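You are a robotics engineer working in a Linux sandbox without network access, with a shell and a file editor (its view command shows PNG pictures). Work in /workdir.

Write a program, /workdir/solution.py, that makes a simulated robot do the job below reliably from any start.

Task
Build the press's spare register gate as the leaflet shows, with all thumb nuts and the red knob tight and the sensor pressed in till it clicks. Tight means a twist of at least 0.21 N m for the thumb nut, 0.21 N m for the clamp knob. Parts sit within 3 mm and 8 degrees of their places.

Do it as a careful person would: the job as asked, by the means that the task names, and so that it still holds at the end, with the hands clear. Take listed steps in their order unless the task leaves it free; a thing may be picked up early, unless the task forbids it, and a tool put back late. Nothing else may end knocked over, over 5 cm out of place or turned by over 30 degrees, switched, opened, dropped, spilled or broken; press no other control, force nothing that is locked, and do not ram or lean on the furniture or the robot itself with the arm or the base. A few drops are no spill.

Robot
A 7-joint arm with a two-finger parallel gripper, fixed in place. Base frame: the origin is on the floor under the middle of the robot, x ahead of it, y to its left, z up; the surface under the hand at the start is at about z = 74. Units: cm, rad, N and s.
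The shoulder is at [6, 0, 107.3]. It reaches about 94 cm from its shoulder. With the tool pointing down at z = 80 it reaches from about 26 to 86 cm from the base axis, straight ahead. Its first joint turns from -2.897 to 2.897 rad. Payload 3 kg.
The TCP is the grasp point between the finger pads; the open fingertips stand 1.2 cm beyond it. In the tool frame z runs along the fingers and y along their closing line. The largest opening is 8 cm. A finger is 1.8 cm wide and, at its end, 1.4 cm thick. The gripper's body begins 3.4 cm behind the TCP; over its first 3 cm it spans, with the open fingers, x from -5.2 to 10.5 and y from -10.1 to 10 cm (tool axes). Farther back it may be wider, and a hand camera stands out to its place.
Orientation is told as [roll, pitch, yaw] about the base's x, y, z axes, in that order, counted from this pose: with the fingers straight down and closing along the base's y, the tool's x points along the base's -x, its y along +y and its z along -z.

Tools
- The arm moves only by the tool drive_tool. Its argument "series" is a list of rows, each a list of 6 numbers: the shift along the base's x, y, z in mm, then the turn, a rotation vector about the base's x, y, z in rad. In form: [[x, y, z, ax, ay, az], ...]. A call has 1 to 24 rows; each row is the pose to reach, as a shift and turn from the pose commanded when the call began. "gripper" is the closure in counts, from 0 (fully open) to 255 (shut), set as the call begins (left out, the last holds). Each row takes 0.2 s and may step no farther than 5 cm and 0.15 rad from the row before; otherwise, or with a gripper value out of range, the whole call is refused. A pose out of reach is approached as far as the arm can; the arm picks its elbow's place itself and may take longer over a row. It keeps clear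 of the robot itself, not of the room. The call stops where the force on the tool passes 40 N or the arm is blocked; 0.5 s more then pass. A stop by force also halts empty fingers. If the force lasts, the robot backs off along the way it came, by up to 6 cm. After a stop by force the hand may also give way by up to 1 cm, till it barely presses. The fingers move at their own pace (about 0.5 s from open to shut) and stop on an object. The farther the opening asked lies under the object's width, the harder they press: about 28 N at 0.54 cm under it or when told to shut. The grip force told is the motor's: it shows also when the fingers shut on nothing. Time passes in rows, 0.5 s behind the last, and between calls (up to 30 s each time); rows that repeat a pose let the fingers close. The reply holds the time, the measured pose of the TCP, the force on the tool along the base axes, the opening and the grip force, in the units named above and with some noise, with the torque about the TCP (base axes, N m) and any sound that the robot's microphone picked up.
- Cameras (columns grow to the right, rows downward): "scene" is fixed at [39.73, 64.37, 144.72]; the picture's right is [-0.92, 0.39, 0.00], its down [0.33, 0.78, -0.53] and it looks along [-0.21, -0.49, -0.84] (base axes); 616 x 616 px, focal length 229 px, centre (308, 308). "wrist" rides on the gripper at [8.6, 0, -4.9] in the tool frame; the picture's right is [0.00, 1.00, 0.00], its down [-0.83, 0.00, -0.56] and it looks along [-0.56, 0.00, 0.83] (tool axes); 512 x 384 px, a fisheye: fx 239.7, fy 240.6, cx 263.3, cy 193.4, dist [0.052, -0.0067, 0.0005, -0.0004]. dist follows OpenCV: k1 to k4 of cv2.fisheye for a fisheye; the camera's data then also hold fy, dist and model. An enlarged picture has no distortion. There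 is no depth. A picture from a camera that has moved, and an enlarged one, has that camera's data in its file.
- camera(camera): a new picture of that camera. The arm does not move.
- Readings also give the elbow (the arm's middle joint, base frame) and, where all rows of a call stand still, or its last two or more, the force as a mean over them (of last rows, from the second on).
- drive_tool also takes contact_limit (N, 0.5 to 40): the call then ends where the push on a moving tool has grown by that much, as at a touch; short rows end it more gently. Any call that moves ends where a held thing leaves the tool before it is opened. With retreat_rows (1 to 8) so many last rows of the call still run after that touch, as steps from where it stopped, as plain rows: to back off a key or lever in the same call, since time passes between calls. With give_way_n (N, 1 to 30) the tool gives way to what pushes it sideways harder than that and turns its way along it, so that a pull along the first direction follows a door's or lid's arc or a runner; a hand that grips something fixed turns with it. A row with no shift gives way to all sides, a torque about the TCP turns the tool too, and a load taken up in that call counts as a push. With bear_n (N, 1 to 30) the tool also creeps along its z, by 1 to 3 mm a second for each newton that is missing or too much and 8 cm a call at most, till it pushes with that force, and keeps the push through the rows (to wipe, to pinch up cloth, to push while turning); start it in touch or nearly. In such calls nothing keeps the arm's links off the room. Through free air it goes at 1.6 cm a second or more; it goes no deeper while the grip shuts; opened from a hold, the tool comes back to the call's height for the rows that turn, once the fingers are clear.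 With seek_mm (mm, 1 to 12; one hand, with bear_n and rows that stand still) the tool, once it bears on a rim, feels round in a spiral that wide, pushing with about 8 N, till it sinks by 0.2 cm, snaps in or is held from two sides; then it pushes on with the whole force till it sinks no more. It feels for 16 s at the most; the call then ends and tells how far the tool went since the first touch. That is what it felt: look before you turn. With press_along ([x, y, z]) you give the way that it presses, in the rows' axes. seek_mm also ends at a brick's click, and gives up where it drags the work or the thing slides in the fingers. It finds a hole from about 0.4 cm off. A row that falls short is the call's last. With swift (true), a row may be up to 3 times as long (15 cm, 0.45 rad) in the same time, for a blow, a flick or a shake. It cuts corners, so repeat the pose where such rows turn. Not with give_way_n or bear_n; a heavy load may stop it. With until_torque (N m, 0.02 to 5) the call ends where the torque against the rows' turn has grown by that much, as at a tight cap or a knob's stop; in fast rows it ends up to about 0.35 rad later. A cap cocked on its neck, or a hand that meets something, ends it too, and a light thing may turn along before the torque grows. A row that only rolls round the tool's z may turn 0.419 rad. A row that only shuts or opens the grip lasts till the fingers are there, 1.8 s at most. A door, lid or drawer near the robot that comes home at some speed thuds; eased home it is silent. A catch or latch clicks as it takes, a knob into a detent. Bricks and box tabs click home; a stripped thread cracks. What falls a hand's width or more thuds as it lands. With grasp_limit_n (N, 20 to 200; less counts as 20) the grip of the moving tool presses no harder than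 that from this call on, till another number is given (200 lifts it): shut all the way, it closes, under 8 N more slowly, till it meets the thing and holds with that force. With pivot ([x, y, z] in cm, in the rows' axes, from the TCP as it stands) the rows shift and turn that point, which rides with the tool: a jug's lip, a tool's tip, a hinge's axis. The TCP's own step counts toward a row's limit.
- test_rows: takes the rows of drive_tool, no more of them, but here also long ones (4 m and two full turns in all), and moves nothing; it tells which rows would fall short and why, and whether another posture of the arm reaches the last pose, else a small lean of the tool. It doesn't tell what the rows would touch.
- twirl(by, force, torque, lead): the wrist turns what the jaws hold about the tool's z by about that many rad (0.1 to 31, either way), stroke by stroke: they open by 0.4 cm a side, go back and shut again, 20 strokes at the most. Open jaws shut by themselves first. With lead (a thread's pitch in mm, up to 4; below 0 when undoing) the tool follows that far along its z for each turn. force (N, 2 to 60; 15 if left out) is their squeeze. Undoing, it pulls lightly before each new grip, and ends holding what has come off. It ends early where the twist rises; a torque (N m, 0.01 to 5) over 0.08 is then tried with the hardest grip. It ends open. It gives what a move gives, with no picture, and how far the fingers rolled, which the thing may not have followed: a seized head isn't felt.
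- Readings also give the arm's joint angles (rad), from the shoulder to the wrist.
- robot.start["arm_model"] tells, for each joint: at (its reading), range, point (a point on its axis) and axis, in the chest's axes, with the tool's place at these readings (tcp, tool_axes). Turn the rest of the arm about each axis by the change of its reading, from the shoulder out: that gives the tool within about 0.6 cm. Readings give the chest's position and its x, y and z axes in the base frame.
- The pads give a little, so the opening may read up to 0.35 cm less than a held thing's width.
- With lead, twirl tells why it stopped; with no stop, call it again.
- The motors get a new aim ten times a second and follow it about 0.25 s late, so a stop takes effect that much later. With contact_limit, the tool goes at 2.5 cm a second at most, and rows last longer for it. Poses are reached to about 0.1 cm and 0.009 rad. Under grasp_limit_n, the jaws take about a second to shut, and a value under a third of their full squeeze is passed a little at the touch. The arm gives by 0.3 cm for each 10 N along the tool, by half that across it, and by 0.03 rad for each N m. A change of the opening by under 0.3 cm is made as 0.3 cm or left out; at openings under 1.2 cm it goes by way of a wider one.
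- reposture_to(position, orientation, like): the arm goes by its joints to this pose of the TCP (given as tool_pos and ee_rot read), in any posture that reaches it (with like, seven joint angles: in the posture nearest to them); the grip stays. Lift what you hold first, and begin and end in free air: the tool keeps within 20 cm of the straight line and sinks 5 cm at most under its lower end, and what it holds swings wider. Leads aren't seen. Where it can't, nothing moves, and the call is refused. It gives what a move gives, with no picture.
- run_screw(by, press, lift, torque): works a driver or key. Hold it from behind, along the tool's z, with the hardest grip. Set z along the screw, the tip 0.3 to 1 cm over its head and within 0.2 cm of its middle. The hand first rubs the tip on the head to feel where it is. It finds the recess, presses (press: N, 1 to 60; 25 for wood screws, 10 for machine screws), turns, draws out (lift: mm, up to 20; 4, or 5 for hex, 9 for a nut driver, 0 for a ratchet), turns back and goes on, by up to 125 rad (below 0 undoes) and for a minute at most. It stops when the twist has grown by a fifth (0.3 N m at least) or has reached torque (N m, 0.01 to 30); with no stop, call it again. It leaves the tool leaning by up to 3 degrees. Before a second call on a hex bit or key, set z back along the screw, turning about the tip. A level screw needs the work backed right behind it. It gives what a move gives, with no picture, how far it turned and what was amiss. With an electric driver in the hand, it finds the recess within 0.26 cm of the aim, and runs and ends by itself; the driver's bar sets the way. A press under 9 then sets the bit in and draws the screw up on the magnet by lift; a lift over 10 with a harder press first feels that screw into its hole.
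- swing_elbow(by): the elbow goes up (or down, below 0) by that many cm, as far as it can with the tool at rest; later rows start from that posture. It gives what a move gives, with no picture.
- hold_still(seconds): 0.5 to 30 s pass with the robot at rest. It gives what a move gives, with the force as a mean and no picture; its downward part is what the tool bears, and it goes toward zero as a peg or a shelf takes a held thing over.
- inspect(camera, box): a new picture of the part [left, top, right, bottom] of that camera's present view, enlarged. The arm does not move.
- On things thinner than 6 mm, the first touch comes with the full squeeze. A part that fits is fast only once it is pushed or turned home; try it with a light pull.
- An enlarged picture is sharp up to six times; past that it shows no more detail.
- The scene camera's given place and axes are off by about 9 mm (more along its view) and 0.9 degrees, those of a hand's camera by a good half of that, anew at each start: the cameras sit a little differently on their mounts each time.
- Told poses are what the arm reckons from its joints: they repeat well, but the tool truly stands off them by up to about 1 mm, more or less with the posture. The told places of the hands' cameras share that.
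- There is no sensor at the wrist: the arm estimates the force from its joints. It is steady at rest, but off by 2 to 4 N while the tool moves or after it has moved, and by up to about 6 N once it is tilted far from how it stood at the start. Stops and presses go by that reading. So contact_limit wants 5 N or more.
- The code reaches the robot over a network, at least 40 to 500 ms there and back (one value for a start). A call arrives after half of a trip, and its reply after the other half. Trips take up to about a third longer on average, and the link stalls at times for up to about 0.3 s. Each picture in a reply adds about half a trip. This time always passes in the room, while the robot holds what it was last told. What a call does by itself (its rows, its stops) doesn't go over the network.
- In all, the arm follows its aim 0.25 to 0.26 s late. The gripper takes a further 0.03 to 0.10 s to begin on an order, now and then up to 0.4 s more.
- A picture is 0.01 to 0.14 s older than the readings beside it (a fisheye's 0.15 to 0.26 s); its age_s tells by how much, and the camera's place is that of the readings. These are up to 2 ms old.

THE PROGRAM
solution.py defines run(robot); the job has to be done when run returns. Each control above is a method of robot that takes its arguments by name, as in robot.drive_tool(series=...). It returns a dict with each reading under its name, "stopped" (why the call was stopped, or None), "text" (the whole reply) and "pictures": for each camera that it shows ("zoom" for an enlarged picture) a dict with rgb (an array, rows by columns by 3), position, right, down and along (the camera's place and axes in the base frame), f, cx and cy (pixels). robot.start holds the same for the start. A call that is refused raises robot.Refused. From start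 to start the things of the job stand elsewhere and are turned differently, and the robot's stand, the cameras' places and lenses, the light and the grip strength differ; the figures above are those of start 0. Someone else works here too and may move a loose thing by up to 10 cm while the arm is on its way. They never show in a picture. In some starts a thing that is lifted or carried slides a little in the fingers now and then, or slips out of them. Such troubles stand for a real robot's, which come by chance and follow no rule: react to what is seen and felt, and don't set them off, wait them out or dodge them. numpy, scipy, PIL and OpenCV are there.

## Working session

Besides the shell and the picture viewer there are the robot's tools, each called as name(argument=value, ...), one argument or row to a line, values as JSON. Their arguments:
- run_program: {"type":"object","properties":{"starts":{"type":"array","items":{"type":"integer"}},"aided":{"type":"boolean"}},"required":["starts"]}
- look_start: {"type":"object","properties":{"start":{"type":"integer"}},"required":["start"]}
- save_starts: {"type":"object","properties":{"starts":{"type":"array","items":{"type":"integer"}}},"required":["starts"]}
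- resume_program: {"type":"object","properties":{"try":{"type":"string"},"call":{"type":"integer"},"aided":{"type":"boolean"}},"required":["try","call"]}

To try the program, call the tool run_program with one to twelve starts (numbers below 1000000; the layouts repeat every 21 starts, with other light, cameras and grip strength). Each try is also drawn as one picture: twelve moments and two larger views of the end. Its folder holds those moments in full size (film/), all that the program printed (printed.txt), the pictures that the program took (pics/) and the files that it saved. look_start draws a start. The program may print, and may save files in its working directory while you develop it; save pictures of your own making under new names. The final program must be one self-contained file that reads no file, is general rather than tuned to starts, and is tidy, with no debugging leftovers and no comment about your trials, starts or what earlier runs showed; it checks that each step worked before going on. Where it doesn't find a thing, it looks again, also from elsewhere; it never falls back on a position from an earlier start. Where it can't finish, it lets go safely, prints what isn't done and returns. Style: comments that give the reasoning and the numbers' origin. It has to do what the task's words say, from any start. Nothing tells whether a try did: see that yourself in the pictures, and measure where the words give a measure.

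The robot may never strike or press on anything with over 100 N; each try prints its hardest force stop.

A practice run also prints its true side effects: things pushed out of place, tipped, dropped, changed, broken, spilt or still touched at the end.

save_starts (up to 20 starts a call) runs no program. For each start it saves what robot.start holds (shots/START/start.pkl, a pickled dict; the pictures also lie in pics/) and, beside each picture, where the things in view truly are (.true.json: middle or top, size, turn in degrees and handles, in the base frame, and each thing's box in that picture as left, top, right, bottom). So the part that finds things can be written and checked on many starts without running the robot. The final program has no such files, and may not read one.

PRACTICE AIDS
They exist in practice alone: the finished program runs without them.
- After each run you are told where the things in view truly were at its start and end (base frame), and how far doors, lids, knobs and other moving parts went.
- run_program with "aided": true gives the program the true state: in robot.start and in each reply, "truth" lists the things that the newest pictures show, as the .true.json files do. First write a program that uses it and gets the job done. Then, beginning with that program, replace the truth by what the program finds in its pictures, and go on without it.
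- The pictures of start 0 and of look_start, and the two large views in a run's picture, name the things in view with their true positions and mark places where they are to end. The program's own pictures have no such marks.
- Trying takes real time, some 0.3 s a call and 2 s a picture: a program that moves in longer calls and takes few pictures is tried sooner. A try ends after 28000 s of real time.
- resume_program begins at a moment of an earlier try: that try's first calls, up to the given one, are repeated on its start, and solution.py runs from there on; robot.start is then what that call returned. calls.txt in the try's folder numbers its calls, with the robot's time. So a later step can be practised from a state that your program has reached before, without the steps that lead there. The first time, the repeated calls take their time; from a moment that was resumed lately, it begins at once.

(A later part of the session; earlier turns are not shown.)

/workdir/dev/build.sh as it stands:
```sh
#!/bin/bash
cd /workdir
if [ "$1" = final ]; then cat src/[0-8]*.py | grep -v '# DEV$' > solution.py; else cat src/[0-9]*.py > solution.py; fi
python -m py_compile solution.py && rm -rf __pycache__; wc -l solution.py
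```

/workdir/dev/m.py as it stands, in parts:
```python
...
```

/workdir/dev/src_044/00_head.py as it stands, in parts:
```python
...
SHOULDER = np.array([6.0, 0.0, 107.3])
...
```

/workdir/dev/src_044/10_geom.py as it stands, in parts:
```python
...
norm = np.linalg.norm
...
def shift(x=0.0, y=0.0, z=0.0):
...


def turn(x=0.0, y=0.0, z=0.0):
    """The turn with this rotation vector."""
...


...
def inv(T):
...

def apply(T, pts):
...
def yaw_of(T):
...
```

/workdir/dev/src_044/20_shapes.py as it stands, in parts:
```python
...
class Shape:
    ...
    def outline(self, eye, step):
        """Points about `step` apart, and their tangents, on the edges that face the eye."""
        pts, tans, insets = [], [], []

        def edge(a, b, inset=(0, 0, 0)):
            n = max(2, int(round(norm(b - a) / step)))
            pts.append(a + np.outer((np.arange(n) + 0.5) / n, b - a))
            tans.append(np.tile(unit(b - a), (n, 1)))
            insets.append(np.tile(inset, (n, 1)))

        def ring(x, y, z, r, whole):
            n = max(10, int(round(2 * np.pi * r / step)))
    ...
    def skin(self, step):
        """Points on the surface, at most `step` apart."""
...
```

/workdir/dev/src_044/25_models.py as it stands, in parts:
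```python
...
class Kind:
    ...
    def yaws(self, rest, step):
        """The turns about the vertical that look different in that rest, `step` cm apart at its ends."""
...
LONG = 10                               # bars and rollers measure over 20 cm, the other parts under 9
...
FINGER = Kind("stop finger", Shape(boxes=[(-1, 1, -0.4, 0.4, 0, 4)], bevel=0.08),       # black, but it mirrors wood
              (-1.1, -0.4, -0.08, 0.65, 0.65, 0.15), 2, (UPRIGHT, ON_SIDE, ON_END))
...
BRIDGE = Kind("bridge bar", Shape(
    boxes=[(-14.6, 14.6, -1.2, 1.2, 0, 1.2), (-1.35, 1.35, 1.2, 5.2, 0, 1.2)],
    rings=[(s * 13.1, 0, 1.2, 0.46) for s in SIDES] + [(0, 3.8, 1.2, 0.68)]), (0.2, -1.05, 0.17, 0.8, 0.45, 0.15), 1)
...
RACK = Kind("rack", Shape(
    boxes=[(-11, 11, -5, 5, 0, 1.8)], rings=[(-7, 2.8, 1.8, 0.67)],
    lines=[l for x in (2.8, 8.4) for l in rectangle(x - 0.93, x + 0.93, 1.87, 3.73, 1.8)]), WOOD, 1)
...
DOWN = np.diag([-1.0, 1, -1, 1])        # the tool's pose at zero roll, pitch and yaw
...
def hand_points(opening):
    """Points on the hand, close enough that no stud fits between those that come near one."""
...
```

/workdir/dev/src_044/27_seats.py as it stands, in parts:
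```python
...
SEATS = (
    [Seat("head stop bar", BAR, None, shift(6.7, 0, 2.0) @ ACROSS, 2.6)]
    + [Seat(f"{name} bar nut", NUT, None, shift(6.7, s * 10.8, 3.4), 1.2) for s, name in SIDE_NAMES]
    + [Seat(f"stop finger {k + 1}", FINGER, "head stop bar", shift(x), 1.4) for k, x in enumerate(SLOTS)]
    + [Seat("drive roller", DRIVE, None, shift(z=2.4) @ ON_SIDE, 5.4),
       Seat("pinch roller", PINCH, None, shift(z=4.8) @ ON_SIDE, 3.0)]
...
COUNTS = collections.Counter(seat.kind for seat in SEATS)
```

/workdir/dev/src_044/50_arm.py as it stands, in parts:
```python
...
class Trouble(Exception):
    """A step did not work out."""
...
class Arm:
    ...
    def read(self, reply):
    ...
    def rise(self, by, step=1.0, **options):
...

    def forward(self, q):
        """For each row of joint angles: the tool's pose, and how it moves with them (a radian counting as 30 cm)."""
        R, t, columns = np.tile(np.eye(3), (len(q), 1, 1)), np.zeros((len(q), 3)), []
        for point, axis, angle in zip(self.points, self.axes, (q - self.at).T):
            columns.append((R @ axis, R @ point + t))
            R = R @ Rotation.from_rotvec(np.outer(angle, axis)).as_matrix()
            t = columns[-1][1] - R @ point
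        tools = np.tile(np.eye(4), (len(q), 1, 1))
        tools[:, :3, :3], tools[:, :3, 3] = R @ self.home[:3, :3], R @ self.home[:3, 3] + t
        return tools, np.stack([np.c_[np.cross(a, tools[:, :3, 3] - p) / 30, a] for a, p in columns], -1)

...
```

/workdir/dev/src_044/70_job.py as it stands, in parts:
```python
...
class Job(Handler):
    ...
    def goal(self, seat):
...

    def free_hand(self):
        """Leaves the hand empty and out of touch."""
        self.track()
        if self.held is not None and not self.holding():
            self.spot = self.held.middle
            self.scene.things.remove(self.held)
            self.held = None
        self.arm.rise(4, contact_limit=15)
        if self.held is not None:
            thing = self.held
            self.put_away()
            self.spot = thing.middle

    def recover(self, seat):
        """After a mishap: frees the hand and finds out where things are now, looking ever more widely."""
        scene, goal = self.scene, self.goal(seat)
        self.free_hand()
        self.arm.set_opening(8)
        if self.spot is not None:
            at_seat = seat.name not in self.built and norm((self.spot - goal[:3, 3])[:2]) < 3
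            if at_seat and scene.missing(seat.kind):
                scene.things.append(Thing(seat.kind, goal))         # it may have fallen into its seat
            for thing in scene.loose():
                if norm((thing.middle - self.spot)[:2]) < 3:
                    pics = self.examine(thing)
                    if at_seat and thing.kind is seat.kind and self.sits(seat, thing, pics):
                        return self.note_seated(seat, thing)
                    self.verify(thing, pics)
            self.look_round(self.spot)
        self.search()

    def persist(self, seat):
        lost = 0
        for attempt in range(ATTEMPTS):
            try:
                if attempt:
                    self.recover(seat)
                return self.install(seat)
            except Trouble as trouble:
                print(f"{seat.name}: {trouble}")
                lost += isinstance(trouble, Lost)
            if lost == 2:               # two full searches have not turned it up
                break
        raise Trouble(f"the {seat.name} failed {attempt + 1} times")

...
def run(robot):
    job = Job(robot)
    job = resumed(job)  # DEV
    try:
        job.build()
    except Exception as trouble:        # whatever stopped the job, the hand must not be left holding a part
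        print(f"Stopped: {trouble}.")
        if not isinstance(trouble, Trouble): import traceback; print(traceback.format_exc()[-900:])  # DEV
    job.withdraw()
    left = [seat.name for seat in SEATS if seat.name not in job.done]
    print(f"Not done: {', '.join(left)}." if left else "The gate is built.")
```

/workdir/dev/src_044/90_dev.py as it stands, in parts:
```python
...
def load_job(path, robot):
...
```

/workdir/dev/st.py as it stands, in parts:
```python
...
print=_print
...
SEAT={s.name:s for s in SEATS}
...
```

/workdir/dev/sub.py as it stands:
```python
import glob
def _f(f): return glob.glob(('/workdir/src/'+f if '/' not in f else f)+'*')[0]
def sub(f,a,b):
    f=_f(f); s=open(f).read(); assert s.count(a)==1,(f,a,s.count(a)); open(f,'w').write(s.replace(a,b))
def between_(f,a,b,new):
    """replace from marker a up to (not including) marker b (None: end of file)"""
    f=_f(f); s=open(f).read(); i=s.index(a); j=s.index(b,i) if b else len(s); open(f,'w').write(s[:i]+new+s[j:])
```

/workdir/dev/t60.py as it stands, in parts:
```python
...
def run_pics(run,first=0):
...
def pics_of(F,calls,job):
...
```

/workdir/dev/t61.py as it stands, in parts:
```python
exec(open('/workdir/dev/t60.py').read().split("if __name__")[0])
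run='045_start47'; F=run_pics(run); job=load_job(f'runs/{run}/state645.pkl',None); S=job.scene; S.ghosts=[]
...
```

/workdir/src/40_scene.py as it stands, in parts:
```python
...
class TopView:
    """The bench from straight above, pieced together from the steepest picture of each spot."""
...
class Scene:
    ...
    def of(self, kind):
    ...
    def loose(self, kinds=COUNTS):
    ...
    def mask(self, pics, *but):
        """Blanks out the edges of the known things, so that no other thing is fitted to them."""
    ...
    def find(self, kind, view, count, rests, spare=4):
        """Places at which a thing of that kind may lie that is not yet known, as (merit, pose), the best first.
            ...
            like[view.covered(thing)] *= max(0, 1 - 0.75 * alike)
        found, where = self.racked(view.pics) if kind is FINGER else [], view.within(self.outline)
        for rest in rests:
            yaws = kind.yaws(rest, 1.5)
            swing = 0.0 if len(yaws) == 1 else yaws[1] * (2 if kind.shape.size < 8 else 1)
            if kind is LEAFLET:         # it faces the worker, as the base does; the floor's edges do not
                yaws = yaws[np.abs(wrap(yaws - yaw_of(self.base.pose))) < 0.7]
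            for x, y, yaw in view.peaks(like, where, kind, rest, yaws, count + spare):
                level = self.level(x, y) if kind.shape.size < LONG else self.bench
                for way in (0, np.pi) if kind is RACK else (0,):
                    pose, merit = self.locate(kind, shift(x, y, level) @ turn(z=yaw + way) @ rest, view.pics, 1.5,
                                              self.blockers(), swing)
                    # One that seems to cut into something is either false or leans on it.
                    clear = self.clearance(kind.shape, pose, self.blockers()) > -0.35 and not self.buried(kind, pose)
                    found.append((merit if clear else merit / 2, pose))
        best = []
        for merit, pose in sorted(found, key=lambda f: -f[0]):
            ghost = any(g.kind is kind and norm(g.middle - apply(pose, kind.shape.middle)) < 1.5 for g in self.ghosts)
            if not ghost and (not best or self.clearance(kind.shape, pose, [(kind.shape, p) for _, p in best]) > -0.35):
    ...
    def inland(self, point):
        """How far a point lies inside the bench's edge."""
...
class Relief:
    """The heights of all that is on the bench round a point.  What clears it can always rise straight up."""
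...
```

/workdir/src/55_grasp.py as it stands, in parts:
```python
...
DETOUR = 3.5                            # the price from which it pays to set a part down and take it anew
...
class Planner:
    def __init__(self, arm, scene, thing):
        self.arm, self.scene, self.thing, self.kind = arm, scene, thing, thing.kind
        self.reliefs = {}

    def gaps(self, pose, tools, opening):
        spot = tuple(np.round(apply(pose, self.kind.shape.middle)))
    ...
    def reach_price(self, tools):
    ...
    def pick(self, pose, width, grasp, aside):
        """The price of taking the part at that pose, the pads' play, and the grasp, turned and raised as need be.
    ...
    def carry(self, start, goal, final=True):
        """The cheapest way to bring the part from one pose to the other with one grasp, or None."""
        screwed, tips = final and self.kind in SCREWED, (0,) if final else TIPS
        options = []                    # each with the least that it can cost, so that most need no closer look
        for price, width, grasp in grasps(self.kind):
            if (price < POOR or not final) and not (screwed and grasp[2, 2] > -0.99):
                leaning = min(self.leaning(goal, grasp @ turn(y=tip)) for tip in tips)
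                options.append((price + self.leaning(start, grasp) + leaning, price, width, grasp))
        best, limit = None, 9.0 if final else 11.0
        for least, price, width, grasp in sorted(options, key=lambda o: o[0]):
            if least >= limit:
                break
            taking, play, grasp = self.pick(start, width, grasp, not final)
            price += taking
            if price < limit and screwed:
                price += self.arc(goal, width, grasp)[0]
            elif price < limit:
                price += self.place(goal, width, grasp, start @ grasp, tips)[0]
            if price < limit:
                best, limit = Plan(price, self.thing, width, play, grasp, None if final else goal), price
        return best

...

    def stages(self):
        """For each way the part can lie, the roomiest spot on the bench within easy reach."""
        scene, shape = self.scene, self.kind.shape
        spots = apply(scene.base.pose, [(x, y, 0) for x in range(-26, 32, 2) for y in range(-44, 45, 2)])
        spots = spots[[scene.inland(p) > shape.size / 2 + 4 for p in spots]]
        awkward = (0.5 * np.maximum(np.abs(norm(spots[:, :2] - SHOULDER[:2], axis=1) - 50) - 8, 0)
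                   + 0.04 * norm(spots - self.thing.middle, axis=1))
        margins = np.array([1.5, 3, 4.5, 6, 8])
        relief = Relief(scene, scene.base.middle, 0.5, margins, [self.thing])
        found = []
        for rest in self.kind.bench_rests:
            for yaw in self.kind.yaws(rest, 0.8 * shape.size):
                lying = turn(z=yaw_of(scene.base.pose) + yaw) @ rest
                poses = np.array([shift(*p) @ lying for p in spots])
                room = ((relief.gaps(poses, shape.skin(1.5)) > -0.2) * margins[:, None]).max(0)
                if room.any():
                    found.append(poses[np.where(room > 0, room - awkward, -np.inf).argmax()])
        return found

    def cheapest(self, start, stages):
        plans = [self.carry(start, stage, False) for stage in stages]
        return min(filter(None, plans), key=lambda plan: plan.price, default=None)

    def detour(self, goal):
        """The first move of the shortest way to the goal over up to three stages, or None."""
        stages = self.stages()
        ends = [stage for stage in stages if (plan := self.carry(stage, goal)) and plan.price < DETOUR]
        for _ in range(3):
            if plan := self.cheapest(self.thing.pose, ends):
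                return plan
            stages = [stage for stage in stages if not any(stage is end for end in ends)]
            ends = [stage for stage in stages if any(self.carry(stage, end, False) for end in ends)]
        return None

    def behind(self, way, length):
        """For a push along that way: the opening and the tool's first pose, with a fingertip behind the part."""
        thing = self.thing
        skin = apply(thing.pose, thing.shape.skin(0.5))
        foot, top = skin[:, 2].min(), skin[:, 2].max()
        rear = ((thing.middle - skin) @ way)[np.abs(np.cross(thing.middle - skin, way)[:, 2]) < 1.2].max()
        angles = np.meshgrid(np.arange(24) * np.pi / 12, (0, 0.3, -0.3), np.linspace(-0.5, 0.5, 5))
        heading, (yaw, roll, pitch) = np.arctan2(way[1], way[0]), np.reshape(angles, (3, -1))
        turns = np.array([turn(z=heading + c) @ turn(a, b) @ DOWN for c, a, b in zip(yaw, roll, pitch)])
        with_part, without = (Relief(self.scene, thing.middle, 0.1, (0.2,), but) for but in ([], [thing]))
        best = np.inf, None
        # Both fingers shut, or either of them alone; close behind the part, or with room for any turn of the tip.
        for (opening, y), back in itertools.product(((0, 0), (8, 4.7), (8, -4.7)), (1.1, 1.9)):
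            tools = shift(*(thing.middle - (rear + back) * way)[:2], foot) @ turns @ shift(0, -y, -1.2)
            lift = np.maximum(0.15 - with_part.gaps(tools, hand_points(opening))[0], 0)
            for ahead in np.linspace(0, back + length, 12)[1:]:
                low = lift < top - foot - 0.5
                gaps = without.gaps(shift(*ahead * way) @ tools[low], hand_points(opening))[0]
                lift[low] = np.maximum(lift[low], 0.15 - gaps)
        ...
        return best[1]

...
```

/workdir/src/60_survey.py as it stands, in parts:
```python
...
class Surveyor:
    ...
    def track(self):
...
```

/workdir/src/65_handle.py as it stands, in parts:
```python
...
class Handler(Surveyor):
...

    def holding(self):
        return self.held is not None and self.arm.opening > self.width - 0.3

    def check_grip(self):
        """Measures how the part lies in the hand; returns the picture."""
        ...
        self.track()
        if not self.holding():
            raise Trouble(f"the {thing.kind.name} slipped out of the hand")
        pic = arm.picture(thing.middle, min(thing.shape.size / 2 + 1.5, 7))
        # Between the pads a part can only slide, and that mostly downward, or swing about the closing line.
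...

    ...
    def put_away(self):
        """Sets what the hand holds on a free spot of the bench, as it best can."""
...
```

```bash
cd /workdir && cat > dev/t66.py <<'EOF'
exec(open('/workdir/dev/st.py').read())
from multiprocessing import Pool
def state(run,name):
    for f in sorted(glob.glob(f'runs/{run}/state*.pkl'),key=lambda f:int(f.split('state')[1][:-4])):
        j=load_job(f,None)
        if next((s.name for s in SEATS if s.name not in j.done),None)==name: return j
def one(run):
    job=state(run,'stop finger 4'); S=job.scene; th=S.loose([FINGER])[0]; P=Planner(job.arm,S,th); t0=time.time()
    # the tool against the finger on its edge, as it is let go
    spots = apply(S.base.pose, [(x, y, 0) for x in range(-26, 32, 2) for y in range(-44, 45, 2)])
    spots = spots[[S.inland(p) > 6.3 for p in spots]]
    relief=Relief(S,S.base.middle,0.5,(0.5,),[th]); out=[]
    hand=hand_points(4.4); hand=hand[hand[:,2]<-1]
    for a in np.arange(8)*np.pi/4:
        tools=np.array([shift(*p)@shift(z=1.6)@turn(z=yaw_of(S.base.pose)+a)@turn(y=-np.radians(50))@DOWN for p in spots])
        ok=relief.gaps(tools,hand)[0]>0.2
        out.append((int(ok.sum()),int((P.reach_price(tools[ok])<np.inf).sum()) if ok.any() else 0))
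    st=P.stages(); t1=time.time()
    n=[[P.carry(a,b,False) is not None for b in st[8:]] for a in st[4:8]]
    return f'{run} {len(spots)} {out} flat->end {np.sum(n,0)} {time.time()-t1:.0f}s'
if __name__=='__main__':
    with Pool(2) as P:
        for l in P.imap_unordered(one,[os.path.basename(d) for d in sorted(glob.glob('runs/044_*'))]+['043_start22','043_start24']): print(l,flush=True)
EOF
time timeout 560 python dev/t66.py
```

```text
044_start42 989 [(0, 0), (0, 0), (0, 0), (0, 0), (0, 0), (0, 0), (0, 0), (0, 0)] flat->end [0 0 0 3] 16s
044_start25 989 [(0, 0), (0, 0), (0, 0), (0, 0), (0, 0), (0, 0), (0, 0), (0, 0)] flat->end [0 0 0 3] 16s
044_start47 943 [(0, 0), (0, 0), (0, 0), (0, 0), (0, 0), (0, 0), (0, 0), (0, 0)] flat->end [0 0 0 0] 13s
044_start44 946 [(0, 0), (0, 0), (0, 0), (0, 0), (0, 0), (0, 0), (0, 0), (0, 0)] flat->end [2 2 0 2] 16s
044_start49 986 [(0, 0), (0, 0), (0, 0), (0, 0), (0, 0), (0, 0), (0, 0), (0, 0)] flat->end [0 0 0 0] 13s
044_start51 985 [(0, 0), (0, 0), (0, 0), (0, 0), (0, 0), (0, 0), (0, 0), (0, 0)] flat->end [0 0 0 0] 14s
044_start55 945 [(0, 0), (0, 0), (0, 0), (0, 0), (0, 0), (0, 0), (0, 0), (0, 0)] flat->end [0 0 0 0] 12smultiprocessing.pool.RemoteTraceback: 
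"""
Traceback (most recent call last):
  File "/workdir/dev/t66.py", line 8, in one
    job=state(run,'stop finger 4'); S=job.scene; th=S.loose([FINGER])[0]; P=Planner(job.arm,S,th); t0=time.time()
                                      ^^^^^^^^^
AttributeError: 'NoneType' object has no attribute 'scene'
"""

The above exception was the direct cause of the following exception:

Traceback (most recent call last):
  File "/workdir/dev/t66.py", line 23, in <module>
    for l in P.imap_unordered(one,[os.path.basename(d) for d in sorted(glob.glob('runs/044_*'))]+['043_start22','043_start24']): print(l,flush=True)
             ~~~~~~~~~~~~~~~~^^^^^^^^^^^^^^^^^^^^^^^^^^^^^^^^^^^^^^^^^^^^^^^^^^^^^^^^^^^^^^^^^^^^^^^^^^^^^^^^^^^^^^^^^^^^^^^^^^
AttributeError: 'NoneType' object has no attribute 'scene'

real	1m0.583s
user	1m56.247s
sys	0m2.457s
```

```bash
cd /workdir && sed -i 's/turn(y=-np.radians(50))/turn(y=np.radians(50))/; s/if next((s.name for s in SEATS if s.name not in j.done),None)==name: return j/if len(j.done)>=6 and j.scene.loose([FINGER]) or len(j.done)>=5: return j/' dev/t66.py && sed -i 's/^    n=\[\[P.carry.*/    n=[[0]]/' dev/t66.py && time timeout 560 python dev/t66.py 2>&1 | tail -12
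```

```text
AttributeError: 'NoneType' object has no attribute 'scene'
"""

The above exception was the direct cause of the following exception:

Traceback (most recent call last):
  File "/workdir/dev/t66.py", line 23, in <module>
    for l in P.imap_unordered(one,[os.path.basename(d) for d in sorted(glob.glob('runs/044_*'))]+['043_start22','043_start24']): print(l,flush=True)
             ~~~~~~~~~~~~~~~~^^^^^^^^^^^^^^^^^^^^^^^^^^^^^^^^^^^^^^^^^^^^^^^^^^^^^^^^^^^^^^^^^^^^^^^^^^^^^^^^^^^^^^^^^^^^^^^^^^
AttributeError: 'NoneType' object has no attribute 'scene'
real	0m6.575s
user	0m10.478s
sys	0m1.799s
```

```bash
cd /workdir && sed -i "s/for d in sorted(glob.glob('runs\/044_\*'))\]/for d in sorted(glob.glob('runs\/044_*'))[:7]]/" dev/t66.py && time timeout 560 python dev/t66.py 2>&1 | cut -c1-200 | tail -12; ls runs/044_start57
```

```text
AttributeError: 'NoneType' object has no attribute 'scene'
"""

The above exception was the direct cause of the following exception:

Traceback (most recent call last):
  File "/workdir/dev/t66.py", line 23, in <module>
    for l in P.imap_unordered(one,[os.path.basename(d) for d in sorted(glob.glob('runs/044_*'))[:7]]+['043_start22','043_start24']): print(l,flush=True)
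             ~~~~~~~~~~~~~~~~^^^^^^^^^^^^^^^^^^^^^^^^^^^^^^^^^^^^^^^^^^^^^^^^^^^^^^^^^^^^^^^^^^^^^^^^^^^^^^^^^^^^^^^^^^^^^^^^^^^^^^
AttributeError: 'NoneType' object has no attribute 'scene'
calls.txt
film
film.png
log.txt
pics
printed.txt
solution.py
state026.pkl
state060.pkl
state139.pkl
state253.pkl
state272.pkl
state289.pkl
state306.pkl
state325.pkl
state342.pkl
state359.pkl
state376.pkl
state402.pkl
state419.pkl
state436.pkl
state453.pkl
state568.pkl
state647.pkl
state701.pkl
state719.pkl
state752.pkl
state848.pkl
v031_take.jpg
v035_hand.jpg
v038_hand.jpg
v046_take.jpg
v050_hand.jpg
v052_hand.jpg
v053_hover.jpg
v056_hand.jpg
v060_sits.jpg
v065_take.jpg
v069_hand.jpg
v072_hand.jpg
v073_hover.jpg
v079_sits.jpg
v093_sits.jpg
v106_sits.jpg
v119_sits.jpg
v128_sits.jpg
v137_sits.jpg
v144_take.jpg
v148_hand.jpg
v150_hand.jpg
v151_hover.jpg
v157_sits.jpg
v179_sits.jpg
v200_sits.jpg
v221_sits.jpg
v236_sits.jpg
v251_sits.jpg
v258_take.jpg
v262_hand.jpg
v264_hand.jpg
v265_hover.jpg
v268_hand.jpg
v272_sits.jpg
v277_take.jpg
v281_hand.jpg
v283_hand.jpg
v284_hover.jpg
v289_sits.jpg
v294_take.jpg
v298_hand.jpg
v300_hand.jpg
v301_hover.jpg
v306_sits.jpg
v311_take.jpg
v315_hand.jpg
v317_hand.jpg
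v318_hover.jpg
v321_hand.jpg
v325_sits.jpg
v330_take.jpg
v334_hand.jpg
v336_hand.jpg
v337_hover.jpg
v342_sits.jpg
v347_take.jpg
v351_hand.jpg
v353_hand.jpg
v354_hover.jpg
v359_sits.jpg
v364_take.jpg
v368_hand.jpg
v370_hand.jpg
v371_hover.jpg
v376_sits.jpg
v382_take.jpg
v386_hand.jpg
v389_hand.jpg
v390_hover.jpg
v395_sits.jpg
v402_sits.jpg
v407_take.jpg
v411_hand.jpg
v413_hand.jpg
v414_hover.jpg
v419_sits.jpg
v424_take.jpg
v428_hand.jpg
v430_hand.jpg
v431_hover.jpg
v436_sits.jpg
v441_take.jpg
v445_hand.jpg
v447_hand.jpg
v448_hover.jpg
v453_sits.jpg
v458_take.jpg
v462_hand.jpg
v477_verify.jpg
v482_take.jpg
v483_gone.jpg
v490_verify.jpg
v506_verify.jpg
v511_take.jpg
v515_hand.jpg
v517_hand.jpg
v518_hover.jpg
v524_sits.jpg
v534_sits.jpg
v543_sits.jpg
v552_sits.jpg
v561_sits.jpg
v566_sits.jpg
v574_take.jpg
v578_hand.jpg
v580_hand.jpg
v588_take.jpg
v592_hand.jpg
v594_hand.jpg
v595_hover.jpg
v601_sits.jpg
v611_sits.jpg
v620_sits.jpg
v629_sits.jpg
v640_sits.jpg
v645_sits.jpg
v652_take.jpg
v656_hand.jpg
v673_verify.jpg
v678_take.jpg
v682_hand.jpg
v685_hand.jpg
v686_hover.jpg
v689_hand.jpg
v693_sits.jpg
v701_sits.jpg
v706_take.jpg
v710_hand.jpg
v713_hand.jpg
v714_hover.jpg
v719_sits.jpg
v724_take.jpg
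v728_hand.jpg
v731_hand.jpg
v739_take.jpg
v743_hand.jpg
v746_hand.jpg
v747_hover.jpg
v752_sits.jpg
v757_take.jpg
v761_hand.jpg
v763_hand.jpg
v764_hover.jpg
v770_sits.jpg
v788_sits.jpg
v805_sits.jpg
v822_sits.jpg
v833_sits.jpg
v846_sits.jpg
v855_sits.jpg
real	0m5.407s
user	0m8.532s
sys	0m1.476s
```

```bash
cd /workdir && sed -i "s/\[:7\]\]+\['043_start22','043_start24'\]/]/" dev/t66.py && timeout 560 python dev/t66.py 2>&1 | cut -c1-200 | head -9
```

```text
044_start25 989 [(69, 0), (35, 0), (22, 0), (18, 12), (21, 8), (32, 12), (63, 4), (88, 0)] flat->end [0] 0s
044_start42 989 [(54, 0), (40, 0), (31, 4), (27, 14), (42, 20), (30, 12), (43, 5), (57, 0)] flat->end [0] 0s
044_start47 943 [(42, 1), (40, 0), (38, 0), (26, 7), (20, 8), (4, 1), (31, 8), (51, 3)] flat->end [0] 0s
044_start44 946 [(43, 1), (65, 0), (67, 2), (57, 14), (61, 8), (45, 35), (39, 22), (21, 1)] flat->end [0] 0s
044_start49 986 [(26, 0), (24, 0), (12, 3), (25, 23), (43, 34), (19, 9), (28, 9), (33, 2)] flat->end [0] 0s
044_start51 985 [(64, 2), (27, 0), (21, 1), (7, 5), (27, 26), (26, 22), (58, 11), (72, 0)] flat->end [0] 0s
044_start55 945 [(51, 0), (21, 0), (9, 2), (29, 24), (41, 32), (27, 16), (66, 56), (67, 8)] flat->end [0] 0s
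044_start57 946 [(29, 2), (32, 2), (29, 1), (23, 13), (37, 18), (21, 13), (27, 23), (51, 5)] flat->end [0] 0s
```

```bash
cd /workdir && f() { awk -F'[][ ]' -v a=$2 -v b=$3 '$2>=a && $2<=b' runs/047_start$1/log.txt | grep -v "  study\|carrier\|\^\^\|~~~" | sed 's/ \+/ /g' | cut -c1-165; }; echo S3; f 3 39 78 | head -20; echo S6; f 6 45 100 | head -24; echo S13; f 13 80 125 | head -18; python dev/m.py view/a.png 2 0.4 runs/047_start3/v0[5-7]*_{verify,take}.jpg runs/047_start6/v07[0-9]*.jpg runs/047_start13/v10[0-9]*.jpg
```

```text
S3
[39 100s] DROP head stop bar from [ 5.4 10.1 10.6] to [(array([ 4.2, 11.8, 2.8]), 180)]
[39 100s] PRINT head stop bar: dropped
[54 152s] verify head stop bar [ 4.952 12.168 1.409] [ 4.232 11.746 2.778] [-0.002 -0. 1. ] 0.772 T[-0.06 -0.02 0.01] 180
[54 152s] plan head stop bar 2.52 [28.357 59.017 76.686] pitch 0.135 [76.078 39.18 73.961]
[57 181s] far 0.839 [-0.055 0.01 0.008 0. 0. 0. ]
[59 183s] near 0.856 [-0.047 0.001 0.013 0. 0.001 -0. ] low 2.059 T[-0.01 -0.02 0. ] 180
[60 185s] down None [ 0.009 0.008 -0.004 -0.001 -0.004 0.002] [ 0.5 -1.3 -0.5]
[61 187s] shut 2.78 2.8 [ 0.5 -1.3 -0.2] 29.6
[63 188s] in hand 0.871 [-0.002 -0.02 -0.031] 0.002 2.78 T[-0.14 0. -0. ] 180
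[66 196s] in hand 0.93 [ 0.009 0. -0.011] 0.0 2.78 T[-0.05 0.01 0.01] 180
[67 198s] set down None [-0.056 0.016 0.033 0.001 -0.004 -0.003]
[69 202s] plan head stop bar 0.708 [76.078 39.18 74.661] pitch 15.0 False
[72 205s] far 0.97 [-0.038 0.03 0.029 -0.001 0. -0.003]
[74 207s] near 0.938 [-0.058 0.028 0.034 -0.003 0. -0.002] low 0.026 T[-0.02 -0.01 0.01] 180
[75 210s] down None [ 0.03 -0.004 -0.032 0.001 -0.002 0.003] [ 0.5 0.5 -1. ]
[76 211s] shut 2.78 2.8 [ 0.4 0.4 -1. ] 30.0
[78 213s] PRINT Stopped: need at least one array to concatenate.
S6
[45 134s] DROP head stop bar from [-3.9 19. 13.1] to [(array([-3.1, 21.3, 0.7]), 0)]
[45 134s] PRINT head stop bar: dropped
[54 155s] found head stop bar [-3.122 21.263 0.058] [0. 0.001 1. ] 0.926
[61 176s] verify head stop bar [-3.122 21.264 0.758] [-3.142 21.243 0.693] [ 0. -0. 1.] 0.908 T[0.03 0.01 0. ] 0
[61 176s] plan head stop bar 2.065 [71.074 -5.712 74.699] pitch 0.018 False
[64 201s] far 1.0 [ 0.038 0.019 0.044 0. 0. -0.001]
[66 203s] near 0.577 [ 0.015 -0.002 0.07 0. 0.001 0.004] low 0.065 T[-4.09 5.01 -0.07] 0
[67 206s] down None [ 0.047 -0. -0.028 -0.004 -0.001 -0.003] [0. 0.6 1.3]
[68 208s] shut 2.78 2.8 [1.3 0.5 0.7] 25.0
[70 209s] in hand 0.5 [ 0.011 -0.042 0.015] 0.002 2.78 T[-4.06 4.99 -0.09] 0
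[72 215s] in hand 0.51 [ 0.006 -0.002 0.005] -0.001 2.78 T[ 4.56 4.62 -0.08] 0
[75 220s] lowered False [-0.046 -0.055 1.321 0.001 -0.006 0.001] [ 1.2 1.7 -2.3]
[76 220s] in hand 0.317 [-0.04 -0.02 -0.06] -0.009 2.78 T[4.6 4.65 0.73] 9
[76 220s] PRINT head stop bar: the head stop bar cannot be made out in the hand
[78 223s] in hand 0.503 [ 0.004 0.005 -0.302] -0.155 2.78 T[4.59 4.67 0.91] 9
[79 229s] unwind False [-0.824 1.087 0.155 0.515 -0.136 1.546 -1.529] [-0.776 81.288 81.125 1.561 -0.004 -0.007]
[84 239s] PRINT head stop bar: a move ended early (out of reach)
[86 240s] in hand 0.516 [ 0.012 0. -0.006] 0.004 2.78 T[4.98 4.1 0.91] 9
[89 251s] in hand 0.532 [ 0.002 -0.001 0.006] -0.001 2.78 T[ 0.03 -6.5 -0.03] 0
[90 254s] set down None [ 0.007 0.011 0.107 -0.002 0.003 -0.006]
[99 272s] verify head stop bar [ 22. -26. 0.7] [ 26.587 -30.557 0.712] [0.001 0. 1. ] 0.988 T[-0.05 0.01 0.02] 0
S13
[80 270s] DROP head stop bar from [8.9 3.9 9.4] to [(array([10.1, 3. , 3.2]), 27)]
[80 270s] PRINT head stop bar: dropped
[95 325s] verify head stop bar [10.272 2.798 0.722] [10.028 2.93 3.166] [ 0.161 -0.417 0.894] 0.833 T[0.03 0.04 0.08] 27
[95 325s] plan sheet sensor 3.505 [63.075 18.932 75.084] pitch 8.54 [35.45 46.868 75.074]
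[99 366s] far 0.335 [ 1.066 -0.451 -0.003 0. 0. 0.003]
[99 366s] plan head stop bar 2.619 [62.468 28.065 77.12 ] pitch 25.095 False
[103 382s] far 0.703 [ 0.068 0.035 0.003 -0. 0. -0.002]
[105 385s] near 0.915 [ 0.066 0.042 0.057 -0.002 -0. 0. ] low 0.019 T[-0.03 -0.01 0.02] 27
[106 388s] down None [ 0.002 -0.001 -0.034 -0.004 0.003 0.001] [ 1.4 -0.1 1.4]
[107 389s] shut 2.78 2.8 [ 1. -1.2 1.5] 31.1
[109 391s] in hand 0.202 [ 0.017 -0.002 0.056] -0.004 2.78 T[0.28 0.16 0.04] 27
[109 391s] PRINT head stop bar: the head stop bar cannot be made out in the hand
[111 393s] in hand 0.14 [ 0.015 -0.001 0.059] -0.004 2.78 T[0.26 0.13 0.01] 27
[114 403s] set down stopped in row 4: the force on the tool changed by as much as was asked; the commanded pose now lies on the row's line, as far along as the tool 
[123 423s] verify head stop bar [16.046 28.005 3.093] [16.082 28.061 2.894] [ 0.158 -0.134 0.978] 0.824 T[ 0.03 -0.05 -0.03] 11
```

View /workdir/view/a.png

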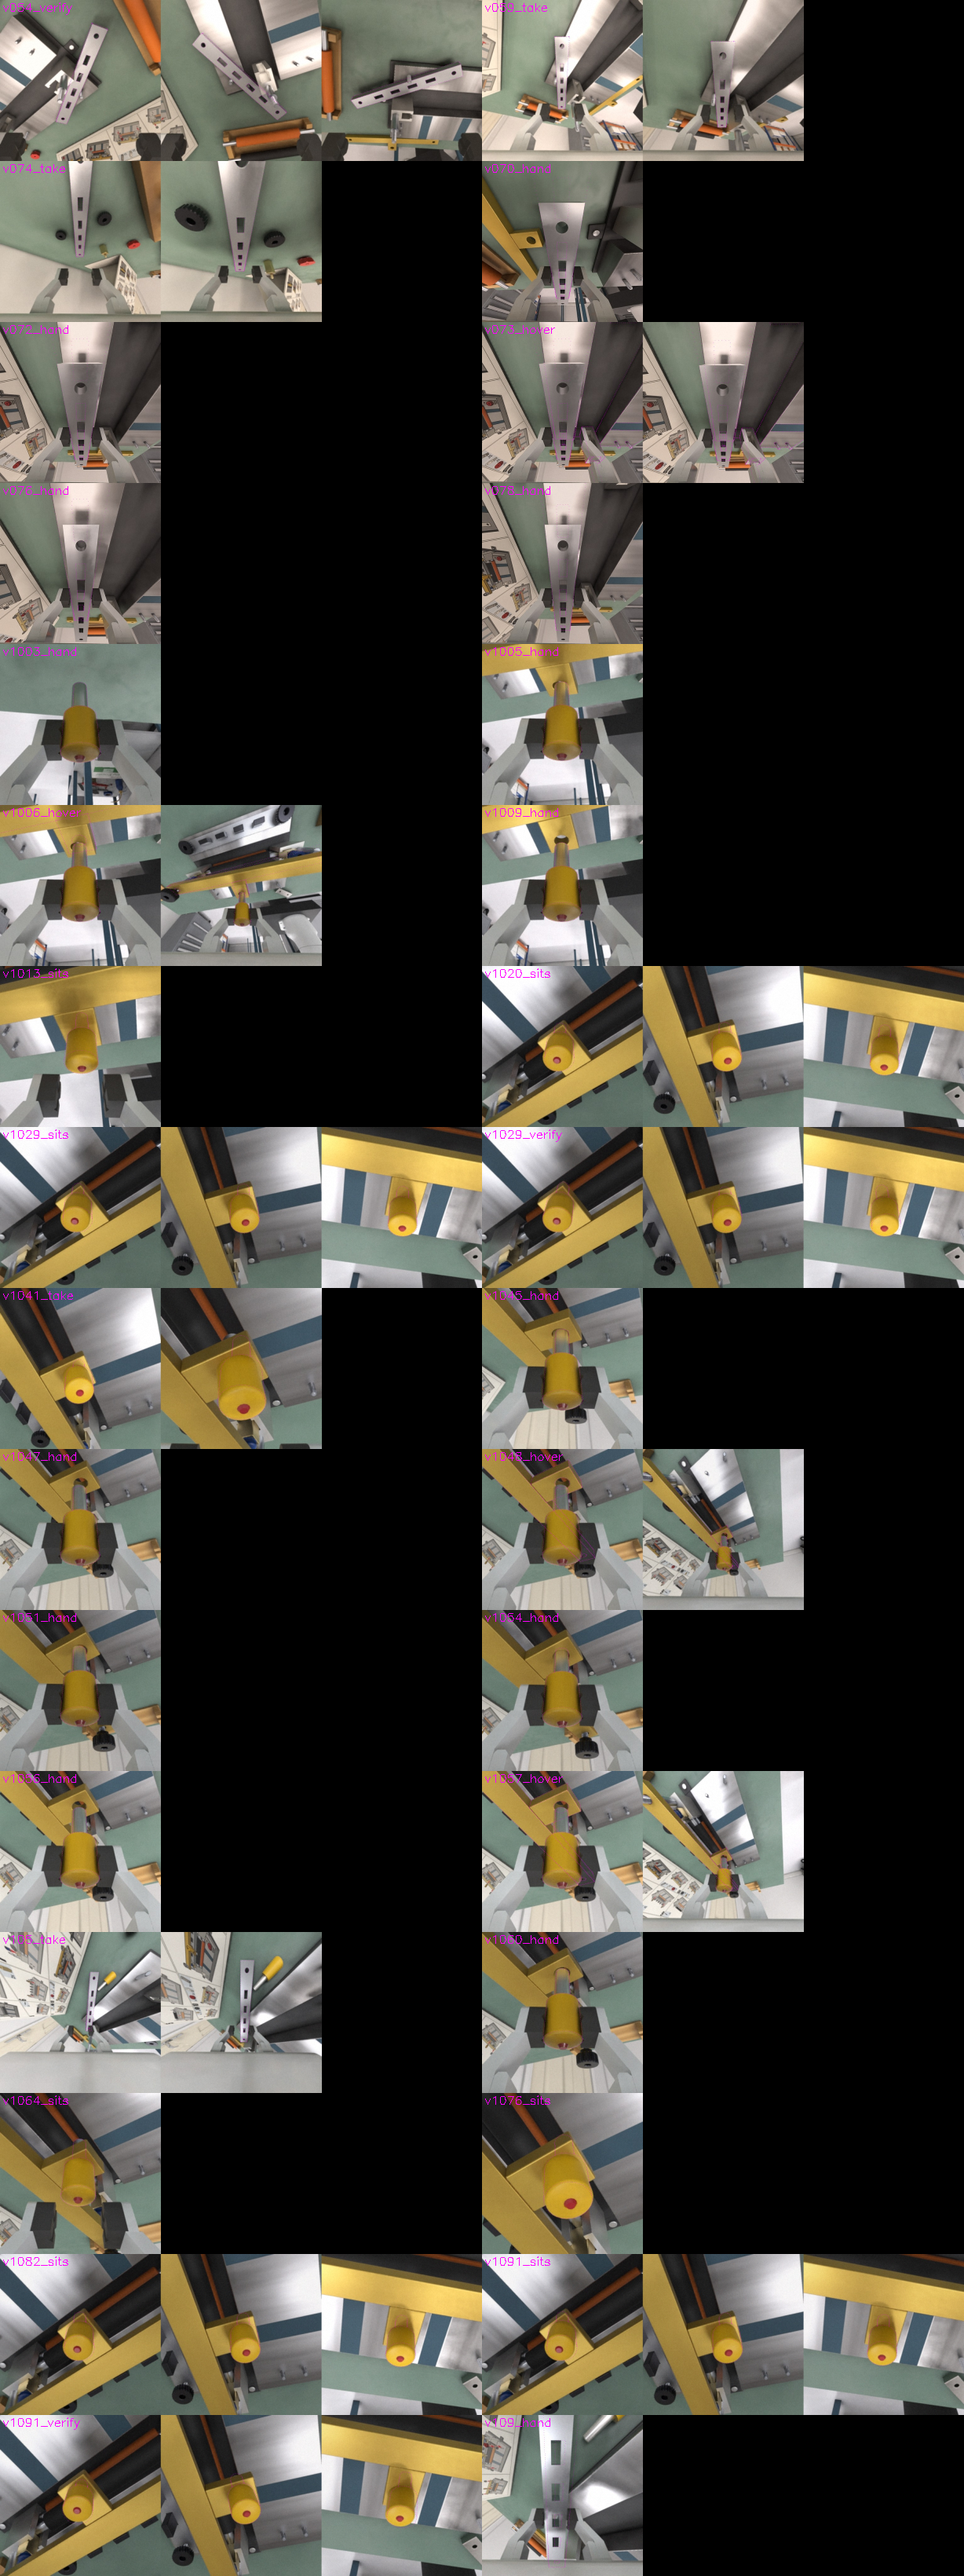

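```bash
cd /workdir && python - <<'EOF'
exec(open('dev/sub.py').read())
sub('20','''        pts, tans, insets = [], [], []
''','''        pts, tans, insets = ([np.zeros((0, 3))] for _ in range(3))      # no edge faces an eye inside the shape
''')
between_('55','    def stages(self):','    def cheapest(self','''    def stages(self, leaning=False):
        """For each way the part can lie, the roomiest spot on the bench within easy reach.

        With `leaning`, only spots count where the hand can lean its farthest, which takes some 20 by 25 cm.
        """
        scene, shape = self.scene, self.kind.shape
        spots = apply(scene.base.pose, [(x, y, 0) for x in range(-26, 32, 2) for y in range(-44, 45, 2)])
        spots = spots[[scene.inland(p) > shape.size / 2 + 4 for p in spots]]
        awkward = (0.5 * np.maximum(np.abs(norm(spots[:, :2] - SHOULDER[:2], axis=1) - 50) - 8, 0)
                   + 0.04 * norm(spots - self.thing.middle, axis=1))
        margins = np.array([1.5, 3, 4.5, 6, 8])
        relief = Relief(scene, scene.base.middle, 0.5, margins, [self.thing])
        ways = [(rest, yaw, True) for rest in self.kind.bench_rests for yaw in self.kind.yaws(rest, 0.8 * shape.size)]
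        if leaning:
            sides = sorted([(self.room_to_lean(spots, yaw), yaw) for yaw in np.arange(8) * np.pi / 4],
                           key=lambda side: -side[0].sum())
            ways = [(rest, yaw + across, free) for rest in self.kind.bench_rests
                    for free, yaw in sides[:2] for across in (0, np.pi / 2)]
        found = []
        for rest, yaw, free in ways:
            lying = turn(z=yaw_of(scene.base.pose) + yaw) @ rest
            poses = np.array([shift(*p) @ lying for p in spots])
            room = free * ((relief.gaps(poses, shape.skin(1.5)) > -0.2) * margins[:, None]).max(0)
            if room.any():
                found.append(poses[np.where(room > 0, room - awkward, -np.inf).argmax()])
        return found

    def room_to_lean(self, spots, yaw):
        """At which of the spots the hand, so turned against the base, can lean by 50 degrees with its tips down."""
        lean = shift(z=1.6) @ turn(z=yaw_of(self.scene.base.pose) + yaw) @ turn(y=np.radians(50)) @ DOWN
        tools = np.array([shift(*p) @ lean for p in spots])
        relief = Relief(self.scene, self.scene.base.middle, 0.5, (1.0,), [self.thing])
        free = relief.gaps(tools, hand_points(4.4))[0] > 0.1
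        if free.any():
            free[free] = self.reach_price(tools[free]) < np.inf
        return free

''')
between_('55','    def detour(self','    def behind(self','''    def detour(self, goal):
        """The first move of the way to the goal over the fewest stages, or None."""
        for leaning in (False, True):
            stages = self.stages() + (self.stages(True) if leaning else [])
            ends = [stage for stage in stages if (plan := self.carry(stage, goal)) and plan.price < DETOUR]
            while ends:
                if plan := self.cheapest(self.thing.pose, ends):
                    return plan
                stages = [stage for stage in stages if not any(stage is end for end in ends)]
                ends = [stage for stage in stages if any(self.carry(stage, end, False) for end in ends)]
        return None

''')
EOF
cat > dev/t66.py <<'EOF'
exec(open('/workdir/dev/st.py').read())
from multiprocessing import Pool
def state(run):
    for f in sorted(glob.glob(f'runs/{run}/state*.pkl'),key=lambda f:int(f.split('state')[1][:-4])):
        j=load_job(f,None)
        if len(j.done)>=6: return j
def one(run):
    job=state(run); S=job.scene; th=S.loose([FINGER])[0]; goal=job.goal(SEAT['stop finger 4']); t0=time.time()
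    th.pose=Planner(job.arm,S,th).stages()[4+int(run[-2:])%4]; path=[]
    for _ in range(6):
        P=Planner(job.arm,S,th); p=P.carry(th.pose,goal)
        if p is None or p.price>DETOUR: p=P.detour(goal) or p
        path.append(p and (round(float(p.price),1),p.width,round(time.time()-t0)))
        if p is None or p.stage is None: break
        th.pose=p.stage
    return f'{run} {path}'
if __name__=='__main__':
    with Pool(2) as P:
        for l in P.imap_unordered(one,[os.path.basename(d) for d in sorted(glob.glob('runs/044_*'))]): print(l,flush=True)
EOF
time timeout 570 python dev/t66.py 2>&1 | tail -12; tail -12 runs/047_start6/log.txt | cut -c1-170
```

```text
044_start25 [(7.9, 4.0, 28), (3.7, 0.8, 31), (0.0, 0.8, 31)]
044_start42 [(8.3, 4.0, 28), (3.9, 0.8, 34), (0.1, 0.8, 34)]
044_start44 [(7.5, 4.0, 27), (3.3, 0.8, 31), (0.3, 0.8, 31)]
044_start47 [(7.4, 4.0, 102), (3.6, 0.8, 106), (0.0, 0.8, 107)]
044_start49 [(7.5, 4.0, 104), (5.3, 0.8, 110), (0.1, 0.8, 110)]
044_start51 [(1.4, 2.0, 170), (7.5, 4.0, 292), (4.1, 0.8, 298), (0.1, 0.8, 298)]
044_start55 [(1.8, 2.0, 155), (7.7, 4.0, 268), (4.6, 0.8, 274), (0.0, 0.8, 274)]
044_start57 [(1.6, 2.0, 40), (8.8, 4.0, 66), (3.5, 0.8, 70), (0.1, 0.8, 70)]
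[2084 8292s] verify bearing block [-11.349  21.812   3.803] [-11.283  21.95    3.835] [-0.295  0.956 -0.003] 0.58 T[  0.2  -15.72   3.75] 3
[2091 8322s] plan bearing block 3.371 [65.799  0.525 77.847] pitch 34.298 [ 25.841 -35.823  73.991]
[2094 8330s] far 0.408 [-0.028  0.221 -0.001  0.     0.    -0.103]
[2096 8333s] near 0.308 [ 0.006  0.124  0.019  0.001 -0.001 -0.059] low 2.817 T[  0.29 -15.76   3.73] 3
[2097 8336s] down None [-0.014 -0.002 -0.007  0.005 -0.003  0.002] [-1.8  0.2 -2.4]
[2098 8337s] shut 1.68 1.68 [-3.4  1.   0.6] 25.2
[2100 8339s] in hand 0.235 [-0.005 -0.     0.369] -0.014 1.42 T[  0.27 -15.78   0.5 ] 3
[2100 8339s] PRINT right block: the bearing block cannot be made out in the hand
[2100 8339s] PRINT FAIL right block
[2101 8342s] PRINT Stopped: the bearing block slipped out of the hand.
[2103 8347s] PRINT Not done: stop finger 4, right block, left spring, right spring, bridge bar, left bridge nut, right bridge nut, sheet sensor, jogger pad, side guide, c
[2103 8347s] PRINT real 13144s, cpu 6248s, 295 MB
real	8m30.035s
user	15m15.161s
sys	0m2.038s
```

```bash
cd /workdir && python - <<'EOF'
exec(open('dev/sub.py').read())
sub('55','''        self.reliefs = {}

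    def gaps(''','''        self.reliefs, self.picks = {}, {}

    def gaps(''')
sub('55','''            taking, play, grasp = self.pick(start, width, grasp, not final)
''','''            key = start.tobytes(), grasp.tobytes(), final
            if key not in self.picks:
                self.picks[key] = self.pick(start, width, grasp, not final)
            taking, play, grasp = self.picks[key]
''')
between_('70','    def free_hand(self','    def recover(self','''    def free_hand(self):
        """Leaves the hand empty and out of touch."""
        self.arm.rise(4, contact_limit=15)
        self.track()
        if thing := self.held:
            if self.arm.empty():
                self.scene.things.remove(thing)
                self.held = None
            else:
                self.put_away()
            self.spot = thing.middle

''')
sub('65','''            if not self.holding():
                raise
''','''            if arm.empty():
                raise
''')
sub('65','''    def holding(self):
        return self.held is not None and self.arm.opening > self.width - 0.3

''','')
sub('65','''        if not self.holding():
            raise Trouble(f"the {thing.kind.name} slipped out of the hand")
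''','''        if arm.opening < self.width - 0.3:
            raise Trouble(f"the {thing.kind.name} slipped {'out of' if arm.empty() else 'in'} the hand")
''')
sub('50','''    def forward(self, q):
''','''    def empty(self):
        """Whether the fingers have shut on nothing; the thinnest thing that they take, a block's pin, is 0.6 cm."""
        return self.opening < 0.2

    def forward(self, q):
''')
sub('70','''        except Trouble as trouble:
            print(trouble)
''','''        except Exception as trouble:
            print(trouble)
''')
sub('40','''                level = self.level(x, y) if kind.shape.size < LONG else self.bench
                for way in (0, np.pi) if kind is RACK else (0,):
''','''                levels = {self.level(x, y)}
                if kind.shape.size > LONG:      # its middle says little about what it rests on
                    levels = {self.bench} | (levels if kind in COUNTS else set())
                for level, way in itertools.product(levels, (0, np.pi) if kind is RACK else (0,)):
''')
EOF
grep -n "holding" src/*.py; dev/build.sh; cat > dev/t67.py <<'EOF'
exec(open('/workdir/dev/t60.py').read().split("if __name__")[0])
run='047_start1'; F=run_pics(run); f=max((f for f in glob.glob(f'runs/{run}/state*.pkl') if int(f.split('state')[1][:-4])<1449),key=lambda f:int(f.split('state')[1][:-4]))
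job=load_job(f,None); S=job.scene; S.things.remove(S.of(BRIDGE)[0]); S.ghosts=[]; B=inv(S.base.pose)
cs=[c for c in F if c>1449]; print(cs[:22])
for calls in (cs[0:3],cs[3:6],cs[6:13]):
    p=apply(S.base.pose,(0.3,6.3,0)); r=16 if len(calls)==3 else 40
    V=TopView(pics_of(F,calls,job),p[:2]-r,p[:2]+r,S.bench+1); S.mask(V.pics); t0=time.time()
    print(calls,[(round(float(m),2),apply(B@P,BRIDGE.shape.middle).round(1).tolist()) for m,P in S.find(BRIDGE,V,3,BRIDGE.rests,40)],time.time()-t0)
ims=[Image.open(F[c]).resize((400,400)) for c in cs[:3]]
Image.fromarray(np.hstack([np.array(i) for i in ims])).save('view/a.png')
EOF
python dev/t67.py; awk -F'[][ ]' '$2>=1449 && $2<=1531' runs/047_start1/log.txt | cut -c1-170 | head
```

```text
src/55_grasp.py:5:# close (3: between x and y), the width there, and a price for holding it badly.  A price of POOR or more only serves
src/70_job.py:295:    except Exception as trouble:        # whatever stopped the job, the hand must not be left holding a part
2410 solution.py
[1454, 1456, 1458, 1460, 1462, 1464, 1466, 1468, 1470, 1472, 1474, 1476, 1478, 1481, 1483, 1485, 1487, 1489, 1491, 1494, 1496, 1498]
[1454, 1456, 1458] [(0.52, [-6.4, 9.0, 6.4]), (0.22, [-6.8, 9.3, 4.2]), (0.11, [-6.5, -7.4, 4.2])] 16.77686905860901
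[1460, 1462, 1464] [(0.09, [-6.6, 0.7, 4.2]), (0.05, [4.8, 1.5, 6.6]), (0.04, [6.4, 0.6, 0.6])] 5.830883502960205
[1466, 1468, 1470, 1472, 1474, 1476, 1478] [(0.25, [-6.6, 9.2, 6.0]), (0.19, [-6.8, 9.1, 4.3]), (0.05, [-8.3, 13.4, 0.6])] 22.794447660446167
[1449 5474s] DROP bridge bar from [ 0.3  6.3 15.4] to [(array([-6.3,  9.2,  5.7]), 8)]
[1449 5474s] PRINT bridge bar: dropped
[1531 5715s] PRINT bridge bar: no bridge bar is in sight
```

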